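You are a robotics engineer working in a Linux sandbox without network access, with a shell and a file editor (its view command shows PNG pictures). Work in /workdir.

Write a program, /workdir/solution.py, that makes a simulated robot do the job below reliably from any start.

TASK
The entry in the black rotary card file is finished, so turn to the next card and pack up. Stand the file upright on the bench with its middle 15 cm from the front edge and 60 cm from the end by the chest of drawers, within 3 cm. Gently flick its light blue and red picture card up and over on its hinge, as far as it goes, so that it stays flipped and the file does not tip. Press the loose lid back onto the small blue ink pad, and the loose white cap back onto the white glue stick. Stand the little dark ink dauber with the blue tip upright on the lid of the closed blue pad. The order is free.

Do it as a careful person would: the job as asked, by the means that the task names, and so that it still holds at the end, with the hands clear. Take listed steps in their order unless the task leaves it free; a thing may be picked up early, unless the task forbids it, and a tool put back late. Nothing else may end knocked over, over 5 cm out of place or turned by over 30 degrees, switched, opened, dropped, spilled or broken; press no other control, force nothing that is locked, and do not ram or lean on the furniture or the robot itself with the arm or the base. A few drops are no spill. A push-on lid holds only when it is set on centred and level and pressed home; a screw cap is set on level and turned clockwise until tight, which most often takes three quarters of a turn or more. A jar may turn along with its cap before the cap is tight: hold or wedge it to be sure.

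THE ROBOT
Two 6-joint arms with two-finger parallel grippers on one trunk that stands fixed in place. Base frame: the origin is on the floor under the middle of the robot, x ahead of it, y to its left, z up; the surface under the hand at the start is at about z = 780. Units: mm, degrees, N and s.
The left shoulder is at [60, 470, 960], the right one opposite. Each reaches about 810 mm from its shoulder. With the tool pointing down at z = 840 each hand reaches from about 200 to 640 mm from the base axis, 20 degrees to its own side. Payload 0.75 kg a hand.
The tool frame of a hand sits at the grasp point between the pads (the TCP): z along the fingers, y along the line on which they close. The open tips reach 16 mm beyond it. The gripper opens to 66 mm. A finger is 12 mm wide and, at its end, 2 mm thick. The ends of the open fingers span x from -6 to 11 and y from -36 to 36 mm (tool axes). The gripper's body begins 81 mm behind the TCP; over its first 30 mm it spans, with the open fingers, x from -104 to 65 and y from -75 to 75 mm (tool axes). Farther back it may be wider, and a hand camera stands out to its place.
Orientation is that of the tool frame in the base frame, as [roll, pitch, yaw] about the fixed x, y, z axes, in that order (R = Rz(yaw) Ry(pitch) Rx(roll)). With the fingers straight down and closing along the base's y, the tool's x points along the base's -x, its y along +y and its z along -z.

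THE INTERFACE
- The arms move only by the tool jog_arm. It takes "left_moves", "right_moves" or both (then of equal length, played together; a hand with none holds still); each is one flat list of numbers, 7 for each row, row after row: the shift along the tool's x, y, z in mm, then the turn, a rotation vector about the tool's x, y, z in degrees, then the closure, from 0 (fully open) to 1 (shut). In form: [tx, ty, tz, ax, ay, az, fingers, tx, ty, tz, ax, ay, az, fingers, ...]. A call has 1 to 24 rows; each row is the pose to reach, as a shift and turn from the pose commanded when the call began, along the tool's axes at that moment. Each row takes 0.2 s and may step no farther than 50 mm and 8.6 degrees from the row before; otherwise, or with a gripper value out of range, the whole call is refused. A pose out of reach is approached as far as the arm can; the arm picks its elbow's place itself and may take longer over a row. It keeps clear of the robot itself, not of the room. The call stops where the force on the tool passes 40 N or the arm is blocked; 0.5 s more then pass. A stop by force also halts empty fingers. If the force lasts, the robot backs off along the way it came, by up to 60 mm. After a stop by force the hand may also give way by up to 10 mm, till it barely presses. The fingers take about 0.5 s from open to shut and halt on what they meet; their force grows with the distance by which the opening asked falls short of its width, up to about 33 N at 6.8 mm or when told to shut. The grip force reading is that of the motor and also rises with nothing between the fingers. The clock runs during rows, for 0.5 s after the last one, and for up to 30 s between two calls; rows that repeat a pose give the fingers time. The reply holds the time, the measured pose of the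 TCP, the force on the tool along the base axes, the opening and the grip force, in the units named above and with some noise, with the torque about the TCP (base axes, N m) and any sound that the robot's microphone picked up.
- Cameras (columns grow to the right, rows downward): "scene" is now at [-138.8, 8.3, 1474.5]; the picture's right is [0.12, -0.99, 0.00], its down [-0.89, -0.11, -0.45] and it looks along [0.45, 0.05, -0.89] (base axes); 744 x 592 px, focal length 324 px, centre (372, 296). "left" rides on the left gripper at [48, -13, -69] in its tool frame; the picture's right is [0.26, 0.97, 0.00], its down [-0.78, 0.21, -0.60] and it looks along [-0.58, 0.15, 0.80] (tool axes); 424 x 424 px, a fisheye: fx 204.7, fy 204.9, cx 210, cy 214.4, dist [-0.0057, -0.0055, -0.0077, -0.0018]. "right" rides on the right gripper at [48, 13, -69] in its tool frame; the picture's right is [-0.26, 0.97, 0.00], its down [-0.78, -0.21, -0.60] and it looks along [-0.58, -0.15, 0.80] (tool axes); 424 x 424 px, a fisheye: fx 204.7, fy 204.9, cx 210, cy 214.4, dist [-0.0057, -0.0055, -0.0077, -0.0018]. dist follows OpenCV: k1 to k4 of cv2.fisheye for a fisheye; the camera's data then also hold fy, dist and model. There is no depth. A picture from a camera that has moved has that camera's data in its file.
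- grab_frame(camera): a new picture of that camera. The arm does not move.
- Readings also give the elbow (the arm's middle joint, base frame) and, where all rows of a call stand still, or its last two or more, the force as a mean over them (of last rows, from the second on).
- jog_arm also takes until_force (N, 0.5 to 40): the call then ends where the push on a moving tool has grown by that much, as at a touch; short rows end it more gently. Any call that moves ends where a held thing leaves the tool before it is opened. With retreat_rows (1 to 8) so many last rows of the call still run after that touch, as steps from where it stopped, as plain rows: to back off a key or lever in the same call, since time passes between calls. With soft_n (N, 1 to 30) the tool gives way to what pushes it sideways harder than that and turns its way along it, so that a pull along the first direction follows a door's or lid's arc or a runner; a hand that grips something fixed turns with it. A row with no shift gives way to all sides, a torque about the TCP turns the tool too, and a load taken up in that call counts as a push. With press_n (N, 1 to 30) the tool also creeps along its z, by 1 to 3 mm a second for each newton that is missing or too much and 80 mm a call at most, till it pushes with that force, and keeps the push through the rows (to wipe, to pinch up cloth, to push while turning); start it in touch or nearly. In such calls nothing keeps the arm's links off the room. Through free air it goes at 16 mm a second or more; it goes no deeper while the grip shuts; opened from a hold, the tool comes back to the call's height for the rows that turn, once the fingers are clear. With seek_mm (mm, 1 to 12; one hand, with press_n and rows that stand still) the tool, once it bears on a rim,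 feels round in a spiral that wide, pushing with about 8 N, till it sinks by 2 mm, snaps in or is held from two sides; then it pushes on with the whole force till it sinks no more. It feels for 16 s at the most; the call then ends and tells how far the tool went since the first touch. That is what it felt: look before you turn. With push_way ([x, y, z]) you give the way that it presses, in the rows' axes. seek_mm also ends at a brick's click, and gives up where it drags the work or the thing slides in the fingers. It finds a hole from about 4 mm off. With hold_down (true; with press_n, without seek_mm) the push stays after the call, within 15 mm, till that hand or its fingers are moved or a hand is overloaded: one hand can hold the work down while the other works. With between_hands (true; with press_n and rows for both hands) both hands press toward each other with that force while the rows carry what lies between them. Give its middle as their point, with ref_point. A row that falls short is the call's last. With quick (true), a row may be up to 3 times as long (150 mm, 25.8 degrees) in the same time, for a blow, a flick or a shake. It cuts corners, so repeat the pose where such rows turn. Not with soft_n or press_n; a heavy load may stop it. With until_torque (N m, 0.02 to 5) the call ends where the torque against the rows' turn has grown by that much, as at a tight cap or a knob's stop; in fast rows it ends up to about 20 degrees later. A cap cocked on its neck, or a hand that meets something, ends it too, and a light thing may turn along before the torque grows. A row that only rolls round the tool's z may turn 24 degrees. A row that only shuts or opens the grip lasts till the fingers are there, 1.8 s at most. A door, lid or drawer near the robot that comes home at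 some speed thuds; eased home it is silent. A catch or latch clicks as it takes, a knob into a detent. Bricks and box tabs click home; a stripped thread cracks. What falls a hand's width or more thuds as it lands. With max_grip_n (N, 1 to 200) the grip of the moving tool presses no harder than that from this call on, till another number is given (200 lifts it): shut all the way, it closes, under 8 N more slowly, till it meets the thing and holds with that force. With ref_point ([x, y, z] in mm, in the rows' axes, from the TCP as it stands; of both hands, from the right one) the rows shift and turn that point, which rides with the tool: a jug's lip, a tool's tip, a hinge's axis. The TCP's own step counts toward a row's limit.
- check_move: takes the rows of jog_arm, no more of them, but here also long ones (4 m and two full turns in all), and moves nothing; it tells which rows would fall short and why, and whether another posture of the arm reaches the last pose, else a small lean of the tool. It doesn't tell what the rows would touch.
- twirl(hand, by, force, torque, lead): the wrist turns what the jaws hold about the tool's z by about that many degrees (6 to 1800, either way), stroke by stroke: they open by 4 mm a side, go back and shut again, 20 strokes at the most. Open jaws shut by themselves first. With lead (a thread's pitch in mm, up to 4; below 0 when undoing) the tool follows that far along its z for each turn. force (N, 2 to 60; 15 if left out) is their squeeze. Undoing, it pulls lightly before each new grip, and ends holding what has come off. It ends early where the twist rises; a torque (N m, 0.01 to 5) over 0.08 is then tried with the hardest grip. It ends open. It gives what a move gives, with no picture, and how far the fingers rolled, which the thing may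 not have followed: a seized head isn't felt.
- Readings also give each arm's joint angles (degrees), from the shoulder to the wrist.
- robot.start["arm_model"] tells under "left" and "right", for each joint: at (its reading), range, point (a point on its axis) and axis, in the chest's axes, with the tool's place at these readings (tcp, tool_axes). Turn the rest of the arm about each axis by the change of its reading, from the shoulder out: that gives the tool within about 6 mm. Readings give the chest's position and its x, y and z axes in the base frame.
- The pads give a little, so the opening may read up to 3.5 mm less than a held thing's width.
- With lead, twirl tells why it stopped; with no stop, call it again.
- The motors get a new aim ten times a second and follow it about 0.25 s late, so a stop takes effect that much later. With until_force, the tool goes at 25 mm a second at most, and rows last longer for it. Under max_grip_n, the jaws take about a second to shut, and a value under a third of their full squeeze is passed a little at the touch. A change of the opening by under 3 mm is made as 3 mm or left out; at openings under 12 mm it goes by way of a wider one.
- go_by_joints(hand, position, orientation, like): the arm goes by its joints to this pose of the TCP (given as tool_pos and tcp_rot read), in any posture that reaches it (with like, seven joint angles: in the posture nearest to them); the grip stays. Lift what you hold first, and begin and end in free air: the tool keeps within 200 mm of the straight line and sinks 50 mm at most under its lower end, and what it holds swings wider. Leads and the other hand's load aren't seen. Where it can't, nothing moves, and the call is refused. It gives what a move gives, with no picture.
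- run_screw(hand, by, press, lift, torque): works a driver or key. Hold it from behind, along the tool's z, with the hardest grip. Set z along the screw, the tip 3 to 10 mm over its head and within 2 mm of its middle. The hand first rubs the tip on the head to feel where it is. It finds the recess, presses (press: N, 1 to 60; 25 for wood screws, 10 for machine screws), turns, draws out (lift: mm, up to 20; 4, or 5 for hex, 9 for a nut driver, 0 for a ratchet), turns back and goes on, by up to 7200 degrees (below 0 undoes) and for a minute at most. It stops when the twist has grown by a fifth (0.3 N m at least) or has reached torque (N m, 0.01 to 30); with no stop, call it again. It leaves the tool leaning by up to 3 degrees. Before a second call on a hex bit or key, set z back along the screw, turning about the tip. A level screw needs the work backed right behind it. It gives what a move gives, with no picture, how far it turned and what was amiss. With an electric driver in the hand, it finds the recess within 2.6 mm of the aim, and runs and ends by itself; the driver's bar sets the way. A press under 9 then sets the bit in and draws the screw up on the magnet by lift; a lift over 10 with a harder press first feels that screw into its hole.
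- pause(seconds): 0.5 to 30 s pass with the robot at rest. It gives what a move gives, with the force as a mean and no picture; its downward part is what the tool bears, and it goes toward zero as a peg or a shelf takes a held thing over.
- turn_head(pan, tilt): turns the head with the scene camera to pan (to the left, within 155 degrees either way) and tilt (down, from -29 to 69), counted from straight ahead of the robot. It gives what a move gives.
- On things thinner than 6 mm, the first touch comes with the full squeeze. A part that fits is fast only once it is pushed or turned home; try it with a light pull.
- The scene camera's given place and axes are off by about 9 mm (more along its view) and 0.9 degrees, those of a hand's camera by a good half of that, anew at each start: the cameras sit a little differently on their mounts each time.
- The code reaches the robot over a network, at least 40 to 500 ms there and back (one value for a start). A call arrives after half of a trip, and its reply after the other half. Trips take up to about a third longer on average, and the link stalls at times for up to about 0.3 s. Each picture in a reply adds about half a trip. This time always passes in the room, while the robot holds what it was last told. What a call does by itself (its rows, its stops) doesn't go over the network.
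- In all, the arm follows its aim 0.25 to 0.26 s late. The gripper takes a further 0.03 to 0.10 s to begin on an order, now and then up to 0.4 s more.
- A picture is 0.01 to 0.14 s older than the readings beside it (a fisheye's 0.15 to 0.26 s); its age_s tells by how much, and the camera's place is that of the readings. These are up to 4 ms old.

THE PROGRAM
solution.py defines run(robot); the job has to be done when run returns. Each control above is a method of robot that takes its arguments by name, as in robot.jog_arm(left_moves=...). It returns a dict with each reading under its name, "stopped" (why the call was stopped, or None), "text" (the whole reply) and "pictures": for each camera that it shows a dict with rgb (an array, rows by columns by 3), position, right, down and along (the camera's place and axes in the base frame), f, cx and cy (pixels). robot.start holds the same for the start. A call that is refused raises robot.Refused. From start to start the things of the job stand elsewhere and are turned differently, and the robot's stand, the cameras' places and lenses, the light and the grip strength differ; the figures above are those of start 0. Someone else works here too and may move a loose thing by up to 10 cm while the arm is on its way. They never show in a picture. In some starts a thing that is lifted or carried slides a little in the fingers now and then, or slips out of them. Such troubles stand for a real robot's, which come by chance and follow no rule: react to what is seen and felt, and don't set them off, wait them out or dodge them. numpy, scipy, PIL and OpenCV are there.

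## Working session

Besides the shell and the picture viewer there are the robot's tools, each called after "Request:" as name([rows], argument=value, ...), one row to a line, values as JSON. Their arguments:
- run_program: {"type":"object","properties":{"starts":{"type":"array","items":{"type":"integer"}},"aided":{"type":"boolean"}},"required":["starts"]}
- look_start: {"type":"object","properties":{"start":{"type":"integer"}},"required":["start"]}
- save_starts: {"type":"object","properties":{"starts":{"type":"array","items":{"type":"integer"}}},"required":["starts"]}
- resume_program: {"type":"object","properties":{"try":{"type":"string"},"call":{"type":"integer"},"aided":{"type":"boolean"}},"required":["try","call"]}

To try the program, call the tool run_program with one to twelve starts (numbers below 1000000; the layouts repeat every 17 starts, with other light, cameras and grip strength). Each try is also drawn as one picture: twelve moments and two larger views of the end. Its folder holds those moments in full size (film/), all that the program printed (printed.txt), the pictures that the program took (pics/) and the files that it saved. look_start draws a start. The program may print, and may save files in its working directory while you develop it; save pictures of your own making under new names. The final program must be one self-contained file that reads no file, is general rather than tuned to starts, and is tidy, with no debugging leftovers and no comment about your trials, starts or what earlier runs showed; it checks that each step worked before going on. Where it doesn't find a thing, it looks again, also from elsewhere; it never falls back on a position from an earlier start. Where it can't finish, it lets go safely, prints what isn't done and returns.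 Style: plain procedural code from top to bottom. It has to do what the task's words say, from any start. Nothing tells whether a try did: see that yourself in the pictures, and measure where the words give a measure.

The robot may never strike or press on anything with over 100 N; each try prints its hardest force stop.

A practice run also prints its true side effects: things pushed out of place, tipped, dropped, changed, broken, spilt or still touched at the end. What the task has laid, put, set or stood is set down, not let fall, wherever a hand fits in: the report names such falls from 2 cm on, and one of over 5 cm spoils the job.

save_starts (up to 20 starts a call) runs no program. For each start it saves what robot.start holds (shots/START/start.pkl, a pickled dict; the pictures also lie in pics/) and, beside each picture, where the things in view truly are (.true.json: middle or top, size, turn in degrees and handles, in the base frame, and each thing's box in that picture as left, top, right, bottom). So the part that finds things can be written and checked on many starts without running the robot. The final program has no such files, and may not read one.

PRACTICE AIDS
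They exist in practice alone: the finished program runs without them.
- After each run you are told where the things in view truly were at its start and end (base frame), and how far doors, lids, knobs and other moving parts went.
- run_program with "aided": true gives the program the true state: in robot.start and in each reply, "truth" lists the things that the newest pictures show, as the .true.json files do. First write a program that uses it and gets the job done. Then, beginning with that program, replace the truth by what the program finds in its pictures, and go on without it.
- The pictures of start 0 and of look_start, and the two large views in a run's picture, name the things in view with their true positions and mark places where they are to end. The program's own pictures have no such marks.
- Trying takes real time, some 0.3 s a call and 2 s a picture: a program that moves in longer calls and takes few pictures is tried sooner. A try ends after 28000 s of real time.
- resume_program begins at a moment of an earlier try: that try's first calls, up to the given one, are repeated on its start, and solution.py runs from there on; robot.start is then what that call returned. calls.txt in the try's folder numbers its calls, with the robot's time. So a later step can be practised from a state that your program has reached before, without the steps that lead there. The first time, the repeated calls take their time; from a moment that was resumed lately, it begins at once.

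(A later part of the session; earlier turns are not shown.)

```bash
cd /workdir; cat p/b_see.py p/c_plan.py
```

```text
# ---------------------------------------------------------------- what the pictures show

WOOD, PALE, BLUE, RED, DARK, DEEP, NAVY = range(7)


def ramp(x, low, high):
    return np.clip((x - low) / (high - low), 0, 1)


def finger_sections(width, depths):
    """Corners of both fingers' cross sections at these distances from the tips: [finger, section, corner, xyz]."""
    d = np.array(depths, float)[:, None]
    x = np.array([-2, -2, 7.9, 7.9]) + d * [-0.36, -0.36, 0.2, 0.2]
    y = width / 2 + np.array([0, 2, 2, 0]) + d * [0.1, 0.44, 0.44, 0.1]
    return np.array([np.stack([x, s * y, 16.3 - d + 0 * x], -1) for s in (-1, 1)])


def cover(mask, u):
    cv2.fillConvexPoly(mask, cv2.convexHull(np.round(u).reshape(-1, 2).astype(np.int32)), 0)


def unhidden(view):
    """Pixels that are inside the lens's circle and not hidden by the fingers or what they hold."""
    mask = in_lens(view).astype(np.uint8)
    if view['hand'] in SIDE:
        a = W[view['hand']]
        sections = finger_sections(view['width'], np.linspace(0, 90, 10))
        sections[:, 4:, 1:3, 0] += 12
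        for finger in project(view, sections, seat(a, a['error'][6:12])):
            for k in range(len(finger) - 1):
                cover(mask, finger[k:k + 2])
        if view.get('held'):
            cover(mask, project(view, corners_of(view['held']), seat(a, a['error'][6:12])))
    return cv2.erode(mask, np.ones((7, 7), np.uint8)).astype(np.float32)


def read_colours(view):
    """Each pixel's colour against that of the wood around it, and its share in the colours that tell the things apart."""
    if 'shares' not in view:
        level = np.log(blur(view['rgb'].astype(np.float32), 0.6) + 4)
        wood = wood_mask(view) > 0
        usual = around = np.median(level[wood] if wood.any() else level.reshape(-1, 3), 0)
        for sigma in (40, 16):
            r, g, b = np.moveaxis(level - around, 2, 0)
            like = (wood & (np.abs(b - r) < 0.25) & (np.abs(g) < 0.6)).astype(np.float32)
            around = (blur(level * like[..., None], sigma) + 0.02 * around) / (blur(like, sigma)[..., None] + 0.02)
        r, g, b = np.moveaxis(level - around, 2, 0)
        dark, blue, cool = ramp(np.minimum(-g, 0.95 - b), 0.55, 0.85), ramp(b - r, 0.9, 1.3), ramp(b - r, 0.15, 0.35)
        red = ramp(r - g, 0.08, 0.22)
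        lit = np.stack([(1 - cool) * (1 - red), cool * (1 - blue), blue, red], -1) * (1 - dark[..., None])
        deep = np.maximum(dark, blue * ramp(-g, 0.25, 0.5))
        view['shares'] = np.dstack([lit, dark, deep, deep * blue]).astype(np.float32)
        view['level'], view['clear'] = level - usual, unhidden(view)
    return view['shares']


def from_above(views, points):
    """Mean colour shares of points in the room, nearer views counting more, and how well each point is seen."""
    total, seen = 0, 0
    for view in views:
        shares = read_colours(view)
        p, R = camera(view)
        d = points - p.astype(np.float32)
        u = pixels(view, d @ R.astype(np.float32))
        far = norm(d)
        weight = sample(view['clear'], u) * ramp(-d[..., 2] / far, 0.4, 0.7) * (view['f'] / far) ** 2
        total = total + np.stack([sample(shares[..., k], u) for k in range(7)], -1) * weight[..., None]
        seen = seen + weight
    return total / (seen[..., None] + 1e-6), seen


def bench_edges(views):
    """The bench's front edge and its right end, each as the bearing of its inward normal and its offset along that."""
    points = grid([120, 640, -800, 800], 2, BENCH)
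    steps = np.zeros((2,) + points.shape[:2])
    for view in views:
        wood = read_colours(view)[..., WOOD]
        p, R = camera(view)
        u = project(view, points)
        light, clear = sample(view['level'][..., 1], u), sample(view['clear'], u) * (norm(points - p) < 2 * (p[2] - BENCH))
        wood = sample(wood * ramp(view['level'][..., 1], -0.8, -0.5), u)
        for k in (0, 1):
            rise = ramp(np.roll(light, -1, k) - np.roll(light, 1, k), 0.05, 0.45)
            steps[k] += rise * np.roll(wood, -3, k) * np.roll(clear, -4, k) * np.roll(clear, 4, k)
    edges = []
    for k, part in enumerate((points[..., 0] < 450, points[..., 1] < -250)):
        part = part & (steps[k] > 0)
        best = 0, 0, 0
        for angle in 90 * k + np.arange(-10, 10, 0.1):
            votes = np.histogram(points[part] @ heading(angle), 2000, (-1000, 1000), weights=steps[k][part])[0]
            votes = np.convolve(votes, [1, 2, 3, 2, 1], 'same') / 4.5
            best = max(best, (votes.max(), angle, votes.argmax() - 999.5))
        edges.append(best)
    return edges


# colour, height, inner and outer radius, share from which it counts, share that is usual
PATTERNS = {
    'file': ((RED, 67, 0, 9, 0.1, 0.5), (BLUE, 67, 18, 42, 0.03, 0.1), (DARK, 60, 35, 65, 0.1, 0.25)),
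    'flipped': ((RED, 71, 0, 9, 0.1, 0.5), (BLUE, 71, 18, 42, 0.03, 0.1), (DARK, 60, 25, 55, 0.08, 0.2)),
    'stick': ((PALE, 103, 0, 11, 0.3, 0.8), (PALE, 80, 0, 11, 0.3, 0.8), (PALE, 55, 0, 11, 0.2, 0.7), (-PALE, 103, 22, 30, 0.3, 0.75)),
    'cap': ((PALE, 34, 0, 14, 0.4, 0.9), (PALE, 17, 0, 12, 0.4, 0.9), (-PALE, 25, 25, 32, 0.4, 0.85), (WOOD, 25, 25, 32, 0.2, 0.6)),
    'pad': ((BLUE, 13, 0, 12, 0.6, 0.95), (-BLUE, 13, 25, 32, 0.6, 0.95), (PALE, 8, 15, 27, 0.05, 0.2), (WOOD, 5, 33, 40, 0.2, 0.6)),
    'lid': ((BLUE, 11, 0, 13, 0.2, 0.55), (-BLUE, 11, 26, 32, 0.6, 0.95), (PALE, 11, 15, 27, 0.05, 0.2), (WOOD, 5, 33, 40, 0.2, 0.6)),
    'dauber': ((DEEP, 24, 0, 6, 0.3, 0.85), (DEEP, 12, 0, 6, 0.3, 0.85), (NAVY, 26, 0, 6, 0.05, 0.4), (-DEEP, 18, 18, 26, 0.6, 0.95))}


def pattern_map(kind, views, box, floor=BENCH, step=2.5):
    """How well the colours about each point of a box fit a thing that stands there."""
    margin, score, layers = 70, 1, {}
    box = np.add(box, [-margin, margin, -margin, margin])
    for colour, z, inner, outer, least, usual in PATTERNS[kind]:
        if z not in layers:
            layers[z] = from_above(views, grid(box, step, floor + z))
        shares, seen = layers[z]
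        n = int(outer / step) + 1
        radius = np.hypot(*np.mgrid[-n:n + 1, -n:n + 1]) * step
        ring = ((radius >= inner) & (radius <= outer)).astype(np.float32)
        seen = ramp(seen, 0, 0.05)
        known = cv2.filter2D(seen, -1, ring / ring.sum())
        share = cv2.filter2D(shares[..., abs(colour)] * seen, -1, ring / ring.sum()) / np.maximum(known, 1e-3)
        share = 1 - share if colour < 0 else share
        score = score * ramp(known, 0.3, 0.6) * ramp(share, least, usual) * (0.9 + 0.1 * share)
    n = int(margin / step)
    return score[n:-n, n:-n], grid(box, step, floor)[n:-n, n:-n]


# ---------------------------------------------------------------- the things' shapes

def rings(*sizes):
    """Level circles, each given by radius and height."""
    return np.array([np.r_[r * heading(a)[:2], z] for r, z in sizes for a in range(0, 360, 10)])


def block(length, width, heights, corner=1.0):
    """Level rectangles with rounded corners."""
    return np.array([[np.sign(c) * (length / 2 - corner) + corner * c, np.sign(s) * (width / 2 - corner) + corner * s, z]
                     for z in heights for c, s, _ in map(heading, np.arange(15, 360, 30))])


def knob(side):
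    return rings((20.4, side * 46.2), (20.4, side * 56.7))[:, ::-1] + AXLE


def patch(x0, x1, r0, r1):
    """A rectangle on the picture card, along the axle and out from it."""
    return np.array([[x, -r, 0] for x in (x0, x1) for r in (r0, r1)])


AXLE = np.array([0, 0, 60.0])

# weights of the red, green and blue levels, and the step that is usual at an edge
COOLER, BLUER, PALER, DARKER, REDDER = (
    ((-1, 0, 1), 0.2), ((-1, 0, 1), 0.6), ((0, 0, 1), 0.2), ((-0.5, -0.5, 0), 0.65), ((1, -1, 0), 0.25))

# convex parts of each thing: how it stands out from what lies around it, its corners, and whether it is on the hinge
FELT = block(35.7, 22.7, [9.5, 12.4], 0.3)
KNOBS = (DARKER, knob(1), 0), (DARKER, knob(-1), 0)
SHAPES = {
    'lid': ((BLUER, block(36.9, 25.6, [10.3], 2.5), 0), (COOLER, block(46.4, 33.3, [0, 10.3]), 0)),
    'pad': ((BLUER, FELT, 0), (COOLER, np.vstack([FELT, block(46, 33, [0, 6.8])]), 0)),
    'cap': ((PALER, rings((15.8, 33.5)), 0), (COOLER, rings((15.8, 33.5), (15.8, 0)), 0)),
    'stick': ((PALER, rings((10.7, 105.6)), 0), (COOLER, rings((10.7, 105.6), (12.4, 100), (15.4, 85), (15, 0)), 0)),
    'dauber': ((DARKER, rings((8.2, 24.6), (8.2, 19), (7.3, 0)), 0),),
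    'file': (*KNOBS, (REDDER, patch(0, 33, 25, 49.7), 1), (BLUER, patch(-32.8, 0, 27.7, 49.7), 1)),
    'flipped': (*KNOBS, (REDDER, patch(0, 33, 9.5, 33.5), 1), (BLUER, patch(-32.8, 0, 9.5, 31.5), 1))}

# points of each thing and the colour that shows there
PAINT = {
    'lid': ((BLUE, block(31, 20, [10.3], 3)), (PALE, block(42, 29.5, [10.3], 9))),
    'pad': ((BLUE, block(30, 17, [12.4], 3)), (PALE, block(42, 29, [7], 9))),
    'cap': ((PALE, rings((5, 33.5), (12, 33.5))),),
    'stick': ((PALE, rings((7, 105.6), (7, 80), (7, 50))),),
    'dauber': ((DEEP, rings((4, 24), (4, 12))),),
    'file': ((RED, block(27, 18, [68], 6) + [16.5, -36.5, 0]), (BLUE, block(27, 16, [68], 6) + [-16.5, -38, 0]), (DARK, block(106, 20, [62], 5))),
    'flipped': ((RED, block(27, 15, [71], 6) + [16.5, 19.5, 0]), (BLUE, block(27, 13, [70], 6) + [-16.5, 18.5, 0]), (DARK, block(106, 20, [62], 5)))}

# the turn after which a thing looks the same again, the point that its pattern is centred on, and the card's lift
TURNS = {'file': 360, 'flipped': 360, 'lid': 180, 'pad': 180}
SPOTS = {'file': (16, -37, 0), 'flipped': (16, 19, 0)}
LIFTS = {'file': 12.3, 'flipped': 150.3}


def colour_image(view, weights):
    read_colours(view)
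    return view['level'] @ np.array(weights, np.float32)


def moved(thing, x):
    """The thing shifted by x[:3], turned by x[3:6], and its card lifted by x[6]."""
    return dict(thing, p=thing['p'] + x[:3], R=turn(x[3:6]) @ thing['R'], lift=thing['lift'] + x[6])


def placed(thing, points, hinged=0):
    if hinged:
        points = points @ turn([-thing['lift'], 0, 0]).T + AXLE
    return thing['p'] + points @ thing['R'].T


def contour(corners, u):
    """Points along the outline of corners that show at the pixels u, and the outline's direction at each."""
    hull = cv2.convexHull(u.astype(np.float32), clockwise=False, returnPoints=False).ravel()
    a, b = corners[hull], corners[np.roll(hull, -1)]
    length = np.r_[0, np.cumsum(norm(u[np.roll(hull, -1)] - u[hull]) + 1e-6)]
    n = int(np.clip(length[-1] / 3, 12, 90))
    at = (np.arange(n) + 0.5) / n * length[-1]
    k = np.searchsorted(length, at) - 1
    way = (b - a)[k]
    return a[k] + way * ((at - length[k]) / np.diff(length)[k])[:, None], way / (norm(way)[:, None] + 1e-9)


def fit_thing(thing, views, spread, reach, any_edge=False):
    """The thing moved till its outline, sought within reach (mm), fits the views; share tells how much of it was found."""
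    scale = max(view['f'] / norm(camera(view)[0] - corners_of(thing).mean(0)) for view in views)
    reaches = np.round(np.geomspace(max(3, reach * scale), max(2, 1.3 * scale), 5))
    pictures = [dict(view=view, pose=camera(view), image=colour_image(view, np.eye(3) if any_edge else weights),
                     rise=0.35 if any_edge else rise, clear=view['clear'], part=part)
                for view in views for (weights, rise), *part in SHAPES[thing['kind']]]

    def outline(x, picture, used):
        now, (corners, hinged), view, pose = moved(thing, x), picture['part'], picture['view'], picture['pose']
        points, ways = used or contour(corners, project(view, placed(now, corners, hinged), pose))
        at = placed(now, points, hinged)
        u, normals = edge_pixels(view, pose, at, placed(now, points + ways, hinged) - at)
        return u, -normals, (points, ways)

    x, _, share = fit_outline(np.zeros(7), spread, outline, pictures, reaches, max(1, 0.7 * scale))
    return dict(moved(thing, x), share=share)


def standing(kind, at, yaw=0, floor=BENCH):
    return dict(kind=kind, p=np.r_[at[:2], floor], R=rz(yaw), lift=LIFTS.get(kind, 0), floor=floor)


def corners_of(thing):
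    return np.vstack([placed(thing, corners, hinged) for _, corners, hinged in SHAPES[thing['kind']]])


def best_views(thing, views, most=3):
    """The views that show the thing largest, from above and unhidden."""
    corners, rated = corners_of(thing), []
    for view in views:
        read_colours(view)
        d = camera(view)[0] - corners.mean(0)
        clear = sample(view['clear'], project(view, corners)).mean()
        if clear > 0.6 and d[2] > 0.45 * norm(d):
            rated.append((clear ** 2 * view['f'] * d[2] / (d @ d), view))
    rated.sort(key=lambda r: -r[0])
    return [view for rate, view in rated[:most] if rate > 0.5 * rated[0][0]]


def paint_fit(things, views):
    """How well a thing's colours show at each of several poses."""
    fits = []
    for colour, points in PAINT[things[0]['kind']]:
        shares, seen = from_above(views, np.array([placed(thing, points) for thing in things], np.float32))
        fits.append(shares[..., colour].sum(1) / np.maximum((seen > 0).sum(1), 0.6 * len(points)))
    return np.mean(fits, 0)


def first_guess(kind, at, floor, views):
    """The pose near a point of its pattern at which the thing's colours fit best."""
    spot = SPOTS.get(kind, (0, 0, 0))
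    tried = np.array([[*at[:2], yaw] for yaw in range(0, TURNS.get(kind, 1), 10)])
    for spans in ([], [8, 8, 20], [3, 3, 8]) if kind in TURNS else ([],):
        if spans:
            tried = best + (np.array(list(np.ndindex(5, 5, 5))) / 2 - 1) * spans
        fits = paint_fit([standing(kind, [x, y, 0] - rz(yaw) @ spot, yaw, floor) for x, y, yaw in tried], views)
        best = tried[fits > fits.max() - 0.02].mean(0) if spans else tried[fits.argmax()]
    return standing(kind, [*best[:2], 0] - rz(best[2]) @ spot, best[2], floor)


def lettering(thing, view):
    """How much the blue face of the lid or pad is broken up by white letters."""
    points = placed(thing, grid([-13, 13.1, -7, 7.1], 1, 11))
    return np.diff(np.percentile(sample(colour_image(view, BLUER[0]), project(view, points)), [10, 85]))[0]


ON_BENCH = [10, 10, 0.8, 0.01, 0.01, 6, 3]


def search(kind, views, box, floor=BENCH, tries=6):
    """The best fit of a thing that stands within a box, or None."""
    score, points = pattern_map(kind, views, box, floor)
    score, best = blur(score.astype(np.float32), 1), None
    for _ in range(tries):
        at = points[np.unravel_index(score.argmax(), score.shape)]
        if score.max() < 0.2:
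            break
        score[norm(points - at) < 20] = 0
        thing = first_guess(kind, at, floor, views)
        use = best_views(thing, views)
        if use:
            thing = fit_thing(thing, use, ON_BENCH, 8)
            thing['rate'] = thing['share'] * paint_fit([thing], use)[0]
            thing['letters'] = lettering(thing, use[0])
            if kind in ('lid', 'pad') and (thing['letters'] > 0.4) != (kind == 'lid'):
                continue
            if best is None or thing['rate'] > best['rate']:
                best = thing
    return best


# ---------------------------------------------------------------- keeping clear

BODY = np.vstack([grid([-104, 66, -75, 76], 18.75, -81).reshape(-1, 3),
                  block(170, 150, [-111, -160], 1) - [20, 0, 0], block(40, 60, [-60], 12) + [55, 0, 0]])

# upright boxes with round corners: half sizes without the corner, the corner's radius, and the height
SOLIDS = {'file': (42, 42, 15, 86), 'flipped': (42, 42, 15, 86), 'stick': (0, 0, 16, 106), 'cap': (0, 0, 16, 34),
          'dauber': (0, 0, 8, 25), 'pad': (22, 15.5, 1, 13), 'lid': (22, 15.5, 1, 11)}


def in_room(pose, held):
    """A thing that is given in the tool's frame, in the room's."""
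    return dict(held, p=pose[0] + pose[1] @ held['p'], R=pose[1] @ held['R'])


def in_hand(pose, thing):
    return dict(thing, p=(thing['p'] - pose[0]) @ pose[1], R=pose[1].T @ thing['R'])


def tool_for(thing, held):
    """Pose of the tool that brings what it holds to the pose of thing."""
    R = thing['R'] @ held['R'].T
    return thing['p'] - R @ held['p'], R


def yaw_of(thing):
    return bearing(thing['R'][:, 0])


def raised(pose, height):
    return pose[0] + height * UP, pose[1]


def hand_points(width, held=None):
    """Points on the gripper's body, its fingers and what they hold, in the tool's frame."""
    parts = [BODY, finger_sections(width, [0, 6, 12, 20, 30, 42, 55, 70, 85]).reshape(-1, 3)]
    if held:
        x, y, radius, height = SOLIDS[held['kind']]
        outline = block(2 * (x + radius), 2 * (y + radius), [0, height], radius)
        parts += [placed(held, outline + (np.roll(outline, 1, 0) - outline) * t) for t in (0, 0.25, 0.5, 0.75)]
    return np.vstack(parts)


def gaps(pose, points, ignore=()):
    """How far points of the hand stay from the bench, how far its body does, and how far they stay from each thing."""
    points = pose[0] + points @ pose[1].T
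    found = [points[:, 2].min() - BENCH, points[:len(BODY), 2].min() - BENCH]
    for name, thing in W['things'].items():
        if name not in ignore:
            x, y, radius, height = SOLIDS[thing['kind']]
            d = (points - thing['p']) @ thing['R']
            side = np.maximum(np.abs(d[:, :2]) - [x, y], 0)
            side, top = np.hypot(side[:, 0], side[:, 1]) - radius, d[:, 2] - height
            found.append((np.hypot(np.maximum(side, 0), np.maximum(top, 0)) + np.minimum(np.maximum(side, top), 0)).min())
    return np.array(found)


def strain(h, pose):
    """How awkward a pose is: friction reads as force where the arm is stretched, and the wrist has its limits."""
    p, R = pose
    reach = norm(p - W[h]['links'][2] * R[:, 2] - W[h]['shoulder'])
    q = joints_for(h, p, R) if reach < 584 else None
    if q is None or np.minimum(q + W[h]['error'][:6] - LOW, HIGH - q - W[h]['error'][:6]).min() < 2.5:
        return np.inf
    over = np.array([reach - 510, 34 - q[4], q[4] - 108, abs(q[5]) - 145, abs(q[3])]) / [35, 8, 8, 12, 70]
    return (np.maximum(over, 0) ** 2).sum()


def pose_cost(h, pose, points, ignore=()):
    """How awkward a pose is, and how near it brings the hand to other things."""
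    cost = strain(h, pose)
    if np.isfinite(cost):
        room = gaps(pose, points, ignore)[1:].min()
        cost += (max(0, 25 - room) / 8) ** 2 if room > 4 else np.inf
    return cost


def route(h, start, end, points, step=40, ignore=()):
    """Legs of joint readings between two poses on which the hand and its load stay clear, as low as can be; or None."""
    ends = np.array([gaps(pose, points, ignore) for pose in (start, end)])
    least = np.minimum(20, 0.7 * ends.min(0) - 2)

    def clear(path):
        return path and all((gaps(tool(h, q), points, ignore) > least).all() for q in path)

    def way_out(pose, rise, aside):
        inward = -heading(bearing(pose[0] - W[h]['shoulder']))
        for back in (0, 0.3, 0.6, 1):
            top = pose[0] + rise * (UP + back * inward) + aside, pose[1]
            if norm(top[0] - pose[0]) == 0 or (np.isfinite(strain(h, top)) and clear(straight(h, pose, top, step))):
                return top
        return None

    across, none = heading(bearing(end[0] - start[0]) + 90), np.zeros(3)
    asides = [far * heading(way) for far in (50, 100) for way in range(0, 360, 45)]
    detours = [(none, none)] + [(aside, none) for aside in asides] + [(none, aside) for aside in asides]
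    heights = [0] + [height for height in (25, 50, 80, 115, 150, 190) if height > ends[:, 0].min()]
    options = sorted(((height, detour) for height in heights for detour in detours), key=lambda o: o[0] + 1.2 * norm(sum(o[1])))
    for height, detour in options:
        a, b = (way_out(pose, max(0, height - low), aside) for pose, low, aside in zip((start, end), ends[:, 0], detour))
        for bow in (0, 50, -50, 100, -100, None) if a and b else ():
            path = swing(h, joints_for(h, *a), joints_for(h, *b)) if bow is None else straight(h, a, b, step, bow * across)
            if clear(path):
                return [leg for leg in (norm(a[0] - start[0]) and straight(h, start, a, step), path,
                                        norm(b[0] - end[0]) and straight(h, b, end, step)) if leg]
    return None


def travel(h, pose, grip=None, step=40):
    """Take the hand to a pose by a clear way."""
    a = W[h]
    width = max(a['width'], 0 if grip is None else 66 * (1 - grip))
    legs = route(h, tool(h), pose, hand_points(width, a['held']), step)
    if legs is None:
        raise Trouble('no clear way for the %s hand to %s' % (h, np.round(pose[0])))
    for leg in legs:
        follow(h, leg, grip)


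def parking(h):
    return np.array([300, 450 * SIDE[h], BENCH + 300]), pointing(0)


def park(h):
    if norm(tool(h)[0] - parking(h)[0]) > 40:
        travel(h, parking(h))


def use(h):
    """Get the other hand out of the way."""
    park('left' if h == 'right' else 'right')
```

```bash
cd /workdir; cat p/d_survey.py p/e_hand.py
```

```text
# ---------------------------------------------------------------- getting to know the hands, the bench and the things

SURVEY = ((400, 440, 210, 0, 0), (460, 400, 180, -25, 0), (500, 330, 200, 15, 12), (390, 280, 160, 55, 0),
          (510, 200, 175, -5, 10), (400, 130, 190, -85, 0), (480, 50, 185, -30, 25))

# how each thing may look, and how well a fit of that kind must rate
KINDS = {'file': ('file', 'flipped'), 'stick': ('stick',), 'cap': ('cap',), 'pad': ('pad',), 'lid': ('lid',), 'dauber': ('dauber',)}
LEAST_RATE = {'file': 0.3, 'flipped': 0.3, 'stick': 0.5, 'cap': 0.6, 'pad': 0.56, 'lid': 0.56, 'dauber': 0.5}


def leaning(h, p, yaw, out=0):
    """Tool axes at p: fingers down and camera facing yaw, then leant away from the shoulder by out."""
    return turn(-out * heading(bearing(p - W[h]['shoulder']) + 90)) @ pointing(yaw)


def take_picture(h):
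    return as_view(h, W['robot'].grab_frame(camera=h)['pictures'][h])


def survey(h):
    """Pictures of the hand's side of the bench, from well above all that stands on it."""
    views = []
    for x, y, height, yaw, out in SURVEY:
        p = np.array([x, y * SIDE[h], BENCH + height])
        follow(h, swing(h, W[h]['q'], joints_for(h, p, leaning(h, p, yaw * SIDE[h], out))), 0)
        views.append(take_picture(h))
    return views


def calibrate(h, views):
    a = W[h]
    if find_fingers(h, views):
        a['error'][6:12] = a['tips'][0]
    for reach, back, scales in ((12, 1, [30, 15, 8, 4, 3, 2]), (8, 3, [8, 4, 3, 2]), (3, 4, [3, 2, 2])):
        pairs = [(one, two) for i, one in enumerate(views) for two in views[max(0, i - back):i]]
        a['matches'] = [match for match in (match_grain(*pair, reach) for pair in pairs) if match]
        fit_errors(h, scales)


def find(name, views, box, floor=BENCH):
    """The thing as it stands within a box, or None."""
    fits = [thing for kind in KINDS[name] if (thing := search(kind, views, box, floor)) and thing['rate'] > LEAST_RATE[kind]]
    return dict(max(fits, key=lambda thing: thing['rate']), name=name) if fits else None


def around(p, reach):
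    return [p[0] - reach, p[0] + reach, p[1] - reach, p[1] + reach]


def tie_frames(found, scene):
    """Turn each arm's base and correct the head's camera, so that all three see the things in the same places."""
    p0, R0 = scene['pose']

    def place(source, thing, x):
        at = thing['p'] + SOLIDS[thing['kind']][3] * 0.6 * UP
        if source in SIDE:
            return W[source]['shoulder'] + rz(x[int(source == 'right')]) @ (at - W[source]['shoulder'])
        way, eye = turn(x[5:]) @ (at - p0), p0 + x[2:5]
        return eye + way * (at[2] - eye[2]) / way[2]

    def misses(x):
        out = [x / [1.5, 1.5, 9, 9, 12, 0.9, 0.9, 0.9] / 3]
        for name in KINDS:
            at = [place(source, things[name], x) for source, things in found.items() if things.get(name)]
            out += [(a - b)[:2] / 6 for i, a in enumerate(at) for b in at[:i]]
        return np.concatenate(out)

    x = least_squares(misses, least_squares(misses, np.zeros(8), loss='soft_l1').x, loss='cauchy').x
    scene['pose'] = p0 + x[2:5], turn(x[5:]) @ R0
    for h, angle in zip(SIDE, x):
        W[h]['error'][0] += angle


def measure_bench(views):
    """The bare strip of the bench, and the place for the file."""
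    (_, front_way, front), (_, end_way, end) = bench_edges(views)
    ways = np.array([heading(front_way)[:2], heading(end_way)[:2]])
    corner = np.linalg.solve(ways, [front, end])
    W['free'] = [corner[0] + 25, corner[0] + 400, corner[1] + 30, corner[1] + 1100]
    W['goal'] = np.r_[np.linalg.solve(ways, [front + 150, end + 600]), BENCH]


def get_to_know():
    for h in SIDE:
        anchor(h, joints_for(h, *parking(h)))
    take_readings(W['robot'].turn_head(pan=0, tilt=54))
    scene = take_picture('scene')
    measure_bench([scene])
    views, found = {}, {}
    for h in ('right', 'left'):
        use(h)
        views[h] = survey(h)
        calibrate(h, views[h])
        found[h] = {name: find(name, views[h], np.add(W['free'], [0, 40, 0, 0])) for name in KINDS}
    found['scene'] = {name: find(name, [scene], around(thing['p'], 60)) for name in ('file', 'stick', 'cap', 'dauber')
                      if (thing := found['left'][name] or found['right'][name])}
    tie_frames(found, scene)
    measure_bench([scene])
    for name in KINDS:
        if thing := find(name, views['left'] + views['right'], np.add(W['free'], [0, 40, 0, 0])):
            W['things'][name] = thing


# ---------------------------------------------------------------- looking at a thing from near

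# shifts along the tool's x and z, and tilts, from which a thing that has slid in the fingers is sought
SLIDES = ((0, 0, 0), (4, 0, 0), (-4, 0, 0), (0, 6, 0), (-2, 0, -12), (2, 0, 12))


def viewpoint(h, thing, pose):
    """A pose near the given one from which the hand's camera sees the thing large and whole, or None."""
    a = W[h]
    width = a['width'] if a['held'] else 66
    points, corners = hand_points(width, a['held']), corners_of(thing)
    view = dict(a['view'], held=a['held'], width=width)
    clear, (at, axes) = unhidden(view), seat(a, a['error'][6:12])
    across = heading(bearing(pose[1][:, 1]))
    rated = []
    for up in (25, 40, 60, 85):
        for ahead in (-50, -25, 0, 20, 40, 60, 85):
            for side in (0, -30, 30):
                p = pose[0] + up * UP + ahead * np.cross(across, UP) + side * across
                eye = p + pose[1] @ at
                d = eye - corners.mean(0)
                seen = sample(clear, project(view, corners, (eye, pose[1] @ axes))).mean()
                central = 0.5 + 0.5 * ramp(-d @ pose[1] @ axes[:, 2] / norm(d), 0.72, 0.88)
                rated.append((seen ** 3 * central * d[2] / norm(d) / (abs(norm(d) - 105) + 105 + 0.4 * norm(p - pose[0])), p))
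    for _, p in sorted(rated, key=lambda r: -r[0]):
        if np.isfinite(strain(h, (p, pose[1]))) and gaps((p, pose[1]), points).min() > 14:
            return p, pose[1]
    return None


def missing(thing, view):
    """True if the view shows the thing's place, but not its colours there."""
    colour, points = PAINT[thing['kind']][0]
    shares, seen = from_above([view], placed(thing, points)[None].astype(np.float32))
    return (seen > 0.3).mean() > 0.4 and shares[seen > 0.3][:, colour].mean() < 0.2


def track(h, view):
    """Measure the held thing's outline against that of the first picture in the grip, and follow it where it has slid."""
    a, held = W[h], W[h]['held']
    read_colours(view)
    views = [dict(view, pose=seat(a, a['error'][6:12]))]
    if 'seen' not in held:
        held['seen'] = fit_thing(held, views, [2, 0.5, 2, 0.5, 2, 0.5, 2], 3, True)
    before = held['seen']
    still = fit_thing(before, views, [0.15] * 7, 1, True)
    if still['share'] < 0.8 * before['share']:
        starts = [moved(before, np.array([x, 0, z, 0, tilt, 0, 0])) for x, z, tilt in SLIDES]
        now = max((fit_thing(start, views, [3, 0.5, 3, 1, 5, 1, 0.1], 4, True) for start in starts),
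                  key=lambda fit: fit['share'] - 0.01 * norm(fit['p'] - before['p']) - 0.004 * norm(rotvec(fit['R'] @ before['R'].T)))
        if now['share'] > max(still['share'] + 0.15, 0.75 * before['share']):
            held.update(in_room((now['p'], now['R']), in_hand((before['p'], before['R']), held)), seen=now)


def observe(h):
    """A picture from where the hand is. What it holds is measured in it, and things that have been moved are found again."""
    view = take_picture(h)
    if W[h]['held']:
        track(h, view)
        view['held'] = W[h]['held']
        view['clear'] = unhidden(view)
    for name, thing in W['things'].items():
        if missing(thing, view):
            W['things'][name] = find(name, [view], around(thing['p'], 150), thing['floor']) or thing
    return view


def overlook(h, spot):
    """A pose from which the hand's camera sees the bench around a spot, or None."""
    p = np.r_[spot[:2], BENCH + 135]
    poses = [(p, leaning(h, p, yaw, out)) for yaw in range(0, 360, 30) for out in (0, 20, 35)]
    return viewpoint(h, standing('file', spot), min(poses, key=lambda pose: strain(h, pose) + abs(bearing(-pose[1][:, 0])) / 200))


def hunt(name):
    """Look for a thing from above: first where it was, then farther and farther off."""
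    spots = grid(W['free'], 140, BENCH).reshape(-1, 3) + [60, 60, 0]
    known = W['things'].get(name)
    if known:
        spots = sorted([known['p'], *spots], key=lambda spot: norm(spot - known['p']))
    for spot in spots:
        h = min([h for h in SIDE if W[h]['held']] or SIDE, key=lambda h: norm(spot - W[h]['shoulder']))
        if pose := overlook(h, spot):
            use(h)
            travel(h, pose, None if W[h]['held'] else 0)
            view = observe(h)
            for floor in dict.fromkeys([known['floor'] if known else BENCH, BENCH]):
                if thing := find(name, [view], around(spot, 160), floor):
                    W['things'][name] = thing
                    return thing
    raise Trouble('the %s was not found' % name)


def whereabouts(name):
    return W['things'].get(name) or hunt(name)


def look(h, name, pose):
    """Measure a thing from near the pose at which the hand is to work on it. True if it is where it was taken to be."""
    known, views = W['things'][name], []
    use(h)
    for spot in filter(None, (viewpoint(h, known, raised(pose, more)) for more in (0, 45))):
        travel(h, spot, None if W[h]['held'] else 0)
        views.append(observe(h))
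        thing = (find(name, views, around(W['things'][name]['p'], 55 if name == 'file' else 15), known['floor'])
                 or find(name, views, around(known['p'], 150), known['floor']))
        if thing:
            thing = fit_thing(thing, views, [2, 2, 1.2, 0.01, 0.01, 2, 2], 1)
            break
    else:
        thing = hunt(name)
    spin = wrap(yaw_of(thing) - yaw_of(known), TURNS.get(thing['kind'], 1e-6))
    W['things'][name] = dict(thing, R=rz(yaw_of(known) + spin))
    return norm(thing['p'] - known['p']) < 12 and abs(spin) < 10 and thing['kind'] == known['kind']


# ---------------------------------------------------------------- gripping, pressing and letting go

TIP = np.array([3, 0, 16.3])
FILE_WEIGHT = 3.5


def closure(width):
    return float(np.clip(1 - width / 66, 0, 1))


def with_tips(at, R):
    return at - R @ TIP, R


def set_fingers(h, grip, **options):
    """Open or shut the fingers while the arm holds still."""
    take_readings(W['robot'].jog_arm(**{h + '_moves': [0, 0, 0, 0, 0, 0, grip] * 4}, **options))
    W[h]['grip'] = grip


def take(h, name, pose, width, force, slack=9):
    """Go down round a thing of this width and grip it."""
    a, thing = W[h], W['things'][name]
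    travel(h, raised(pose, 22), closure(width + 2 * slack))
    if missing(thing, observe(h)):
        raise Trouble('the %s has been moved' % name)
    move(h, *raised(pose, 10), step=15, within=1.2)
    move(h, *pose, step=8, within=1.2)
    set_fingers(h, 1, max_grip_n=force)
    if abs(a['width'] - width + 1.3) > 4:
        raise Trouble('the fingers did not close on the %s' % name)
    held = in_hand(tool(h), W['things'].pop(name))
    a['held'] = dict(held, width=a['width'])
    if name != 'file':
        held['p'][1] = 0
    observe(h)


def ease_off(h):
    """Stop pushing or bearing, and stay."""
    W[h]['load'] = 0
    follow(h, [W[h]['q']], learn=False)


def let_go(h, floor=BENCH):
    """Open the fingers a little and draw them up; what they held now stands on this floor."""
    a = W[h]
    ease_off(h)
    if a['held']:
        thing = in_room(tool(h), a['held'])
        W['things'][thing['name']] = dict(thing, **standing(thing['kind'], thing['p'], yaw_of(thing), floor))
    a['held'] = None
    set_fingers(h, closure(a['width'] + 13))
    move(h, *raised(tool(h), 40), step=20)


def is_home():
    return W['heard'].rfind('snap') > W['heard'].rfind('pop')


def press(h, pose):
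    """Push the tool down on a pose's plumb line with growing force, till something snaps home or the tool sinks too far."""
    a, trim = W[h], np.zeros(6)
    for force in np.arange(2, 24, 2.5):
        if is_home() or tool(h)[0][2] < pose[0][2] - 4 or W['reply'][h + '_force'][2] > 28:
            break
        q = joints_for(h, np.r_[pose[0][:2], tool(h)[0][2]], pose[1])
        p, _, axes, points = forward(h, q)
        way = np.linalg.solve(jacobian(p, axes, points), [0, 0, -1, 0, 0, 0])
        trim += 0.5 * (q - a['q'])
        a['load'] = -force
        try:
            send(h, [q + trim + lead(h, q, np.clip(way / 0.02, -1, 1))] * 2, [a['grip']] * 2)
        except Trouble:
            break
    ease_off(h)


def set_down(h, pose, floor=BENCH):
    """Lower what the hand holds till it stands, and let go of it."""
    move(h, *raised(pose, 5), step=8, within=1.5)
    move(h, *raised(pose, -0.5), step=4, learn=False)
    let_go(h, floor)


def put_aside(h):
    """Stand what the hand holds on the nearest free place."""
    a = W[h]
    thing, points = in_room(tool(h), a['held']), hand_points(a['width'] + 14, a['held'])
    spots = grid(W['free'], 25, BENCH).reshape(-1, 3)[::-1] + [25, 0, 0]
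    poses = [(norm(spot - thing['p']) / 40, tool_for(standing(thing['kind'], spot, yaw_of(thing)), a['held'])) for spot in spots]
    pose = min(poses, key=lambda option: option[0] + pose_cost(h, option[1], points))[1]
    travel(h, raised(pose, 14), step=20)
    set_down(h, pose)


def recover(h):
    """After a step has failed: empty the hand safely and draw it up."""
    a = W[h]
    if a['held'] and abs(a['width'] - a['held']['width']) < 4:
        put_aside(h)
    elif a['held'] or tool(h)[0][2] < BENCH + 150:
        let_go(h)
```

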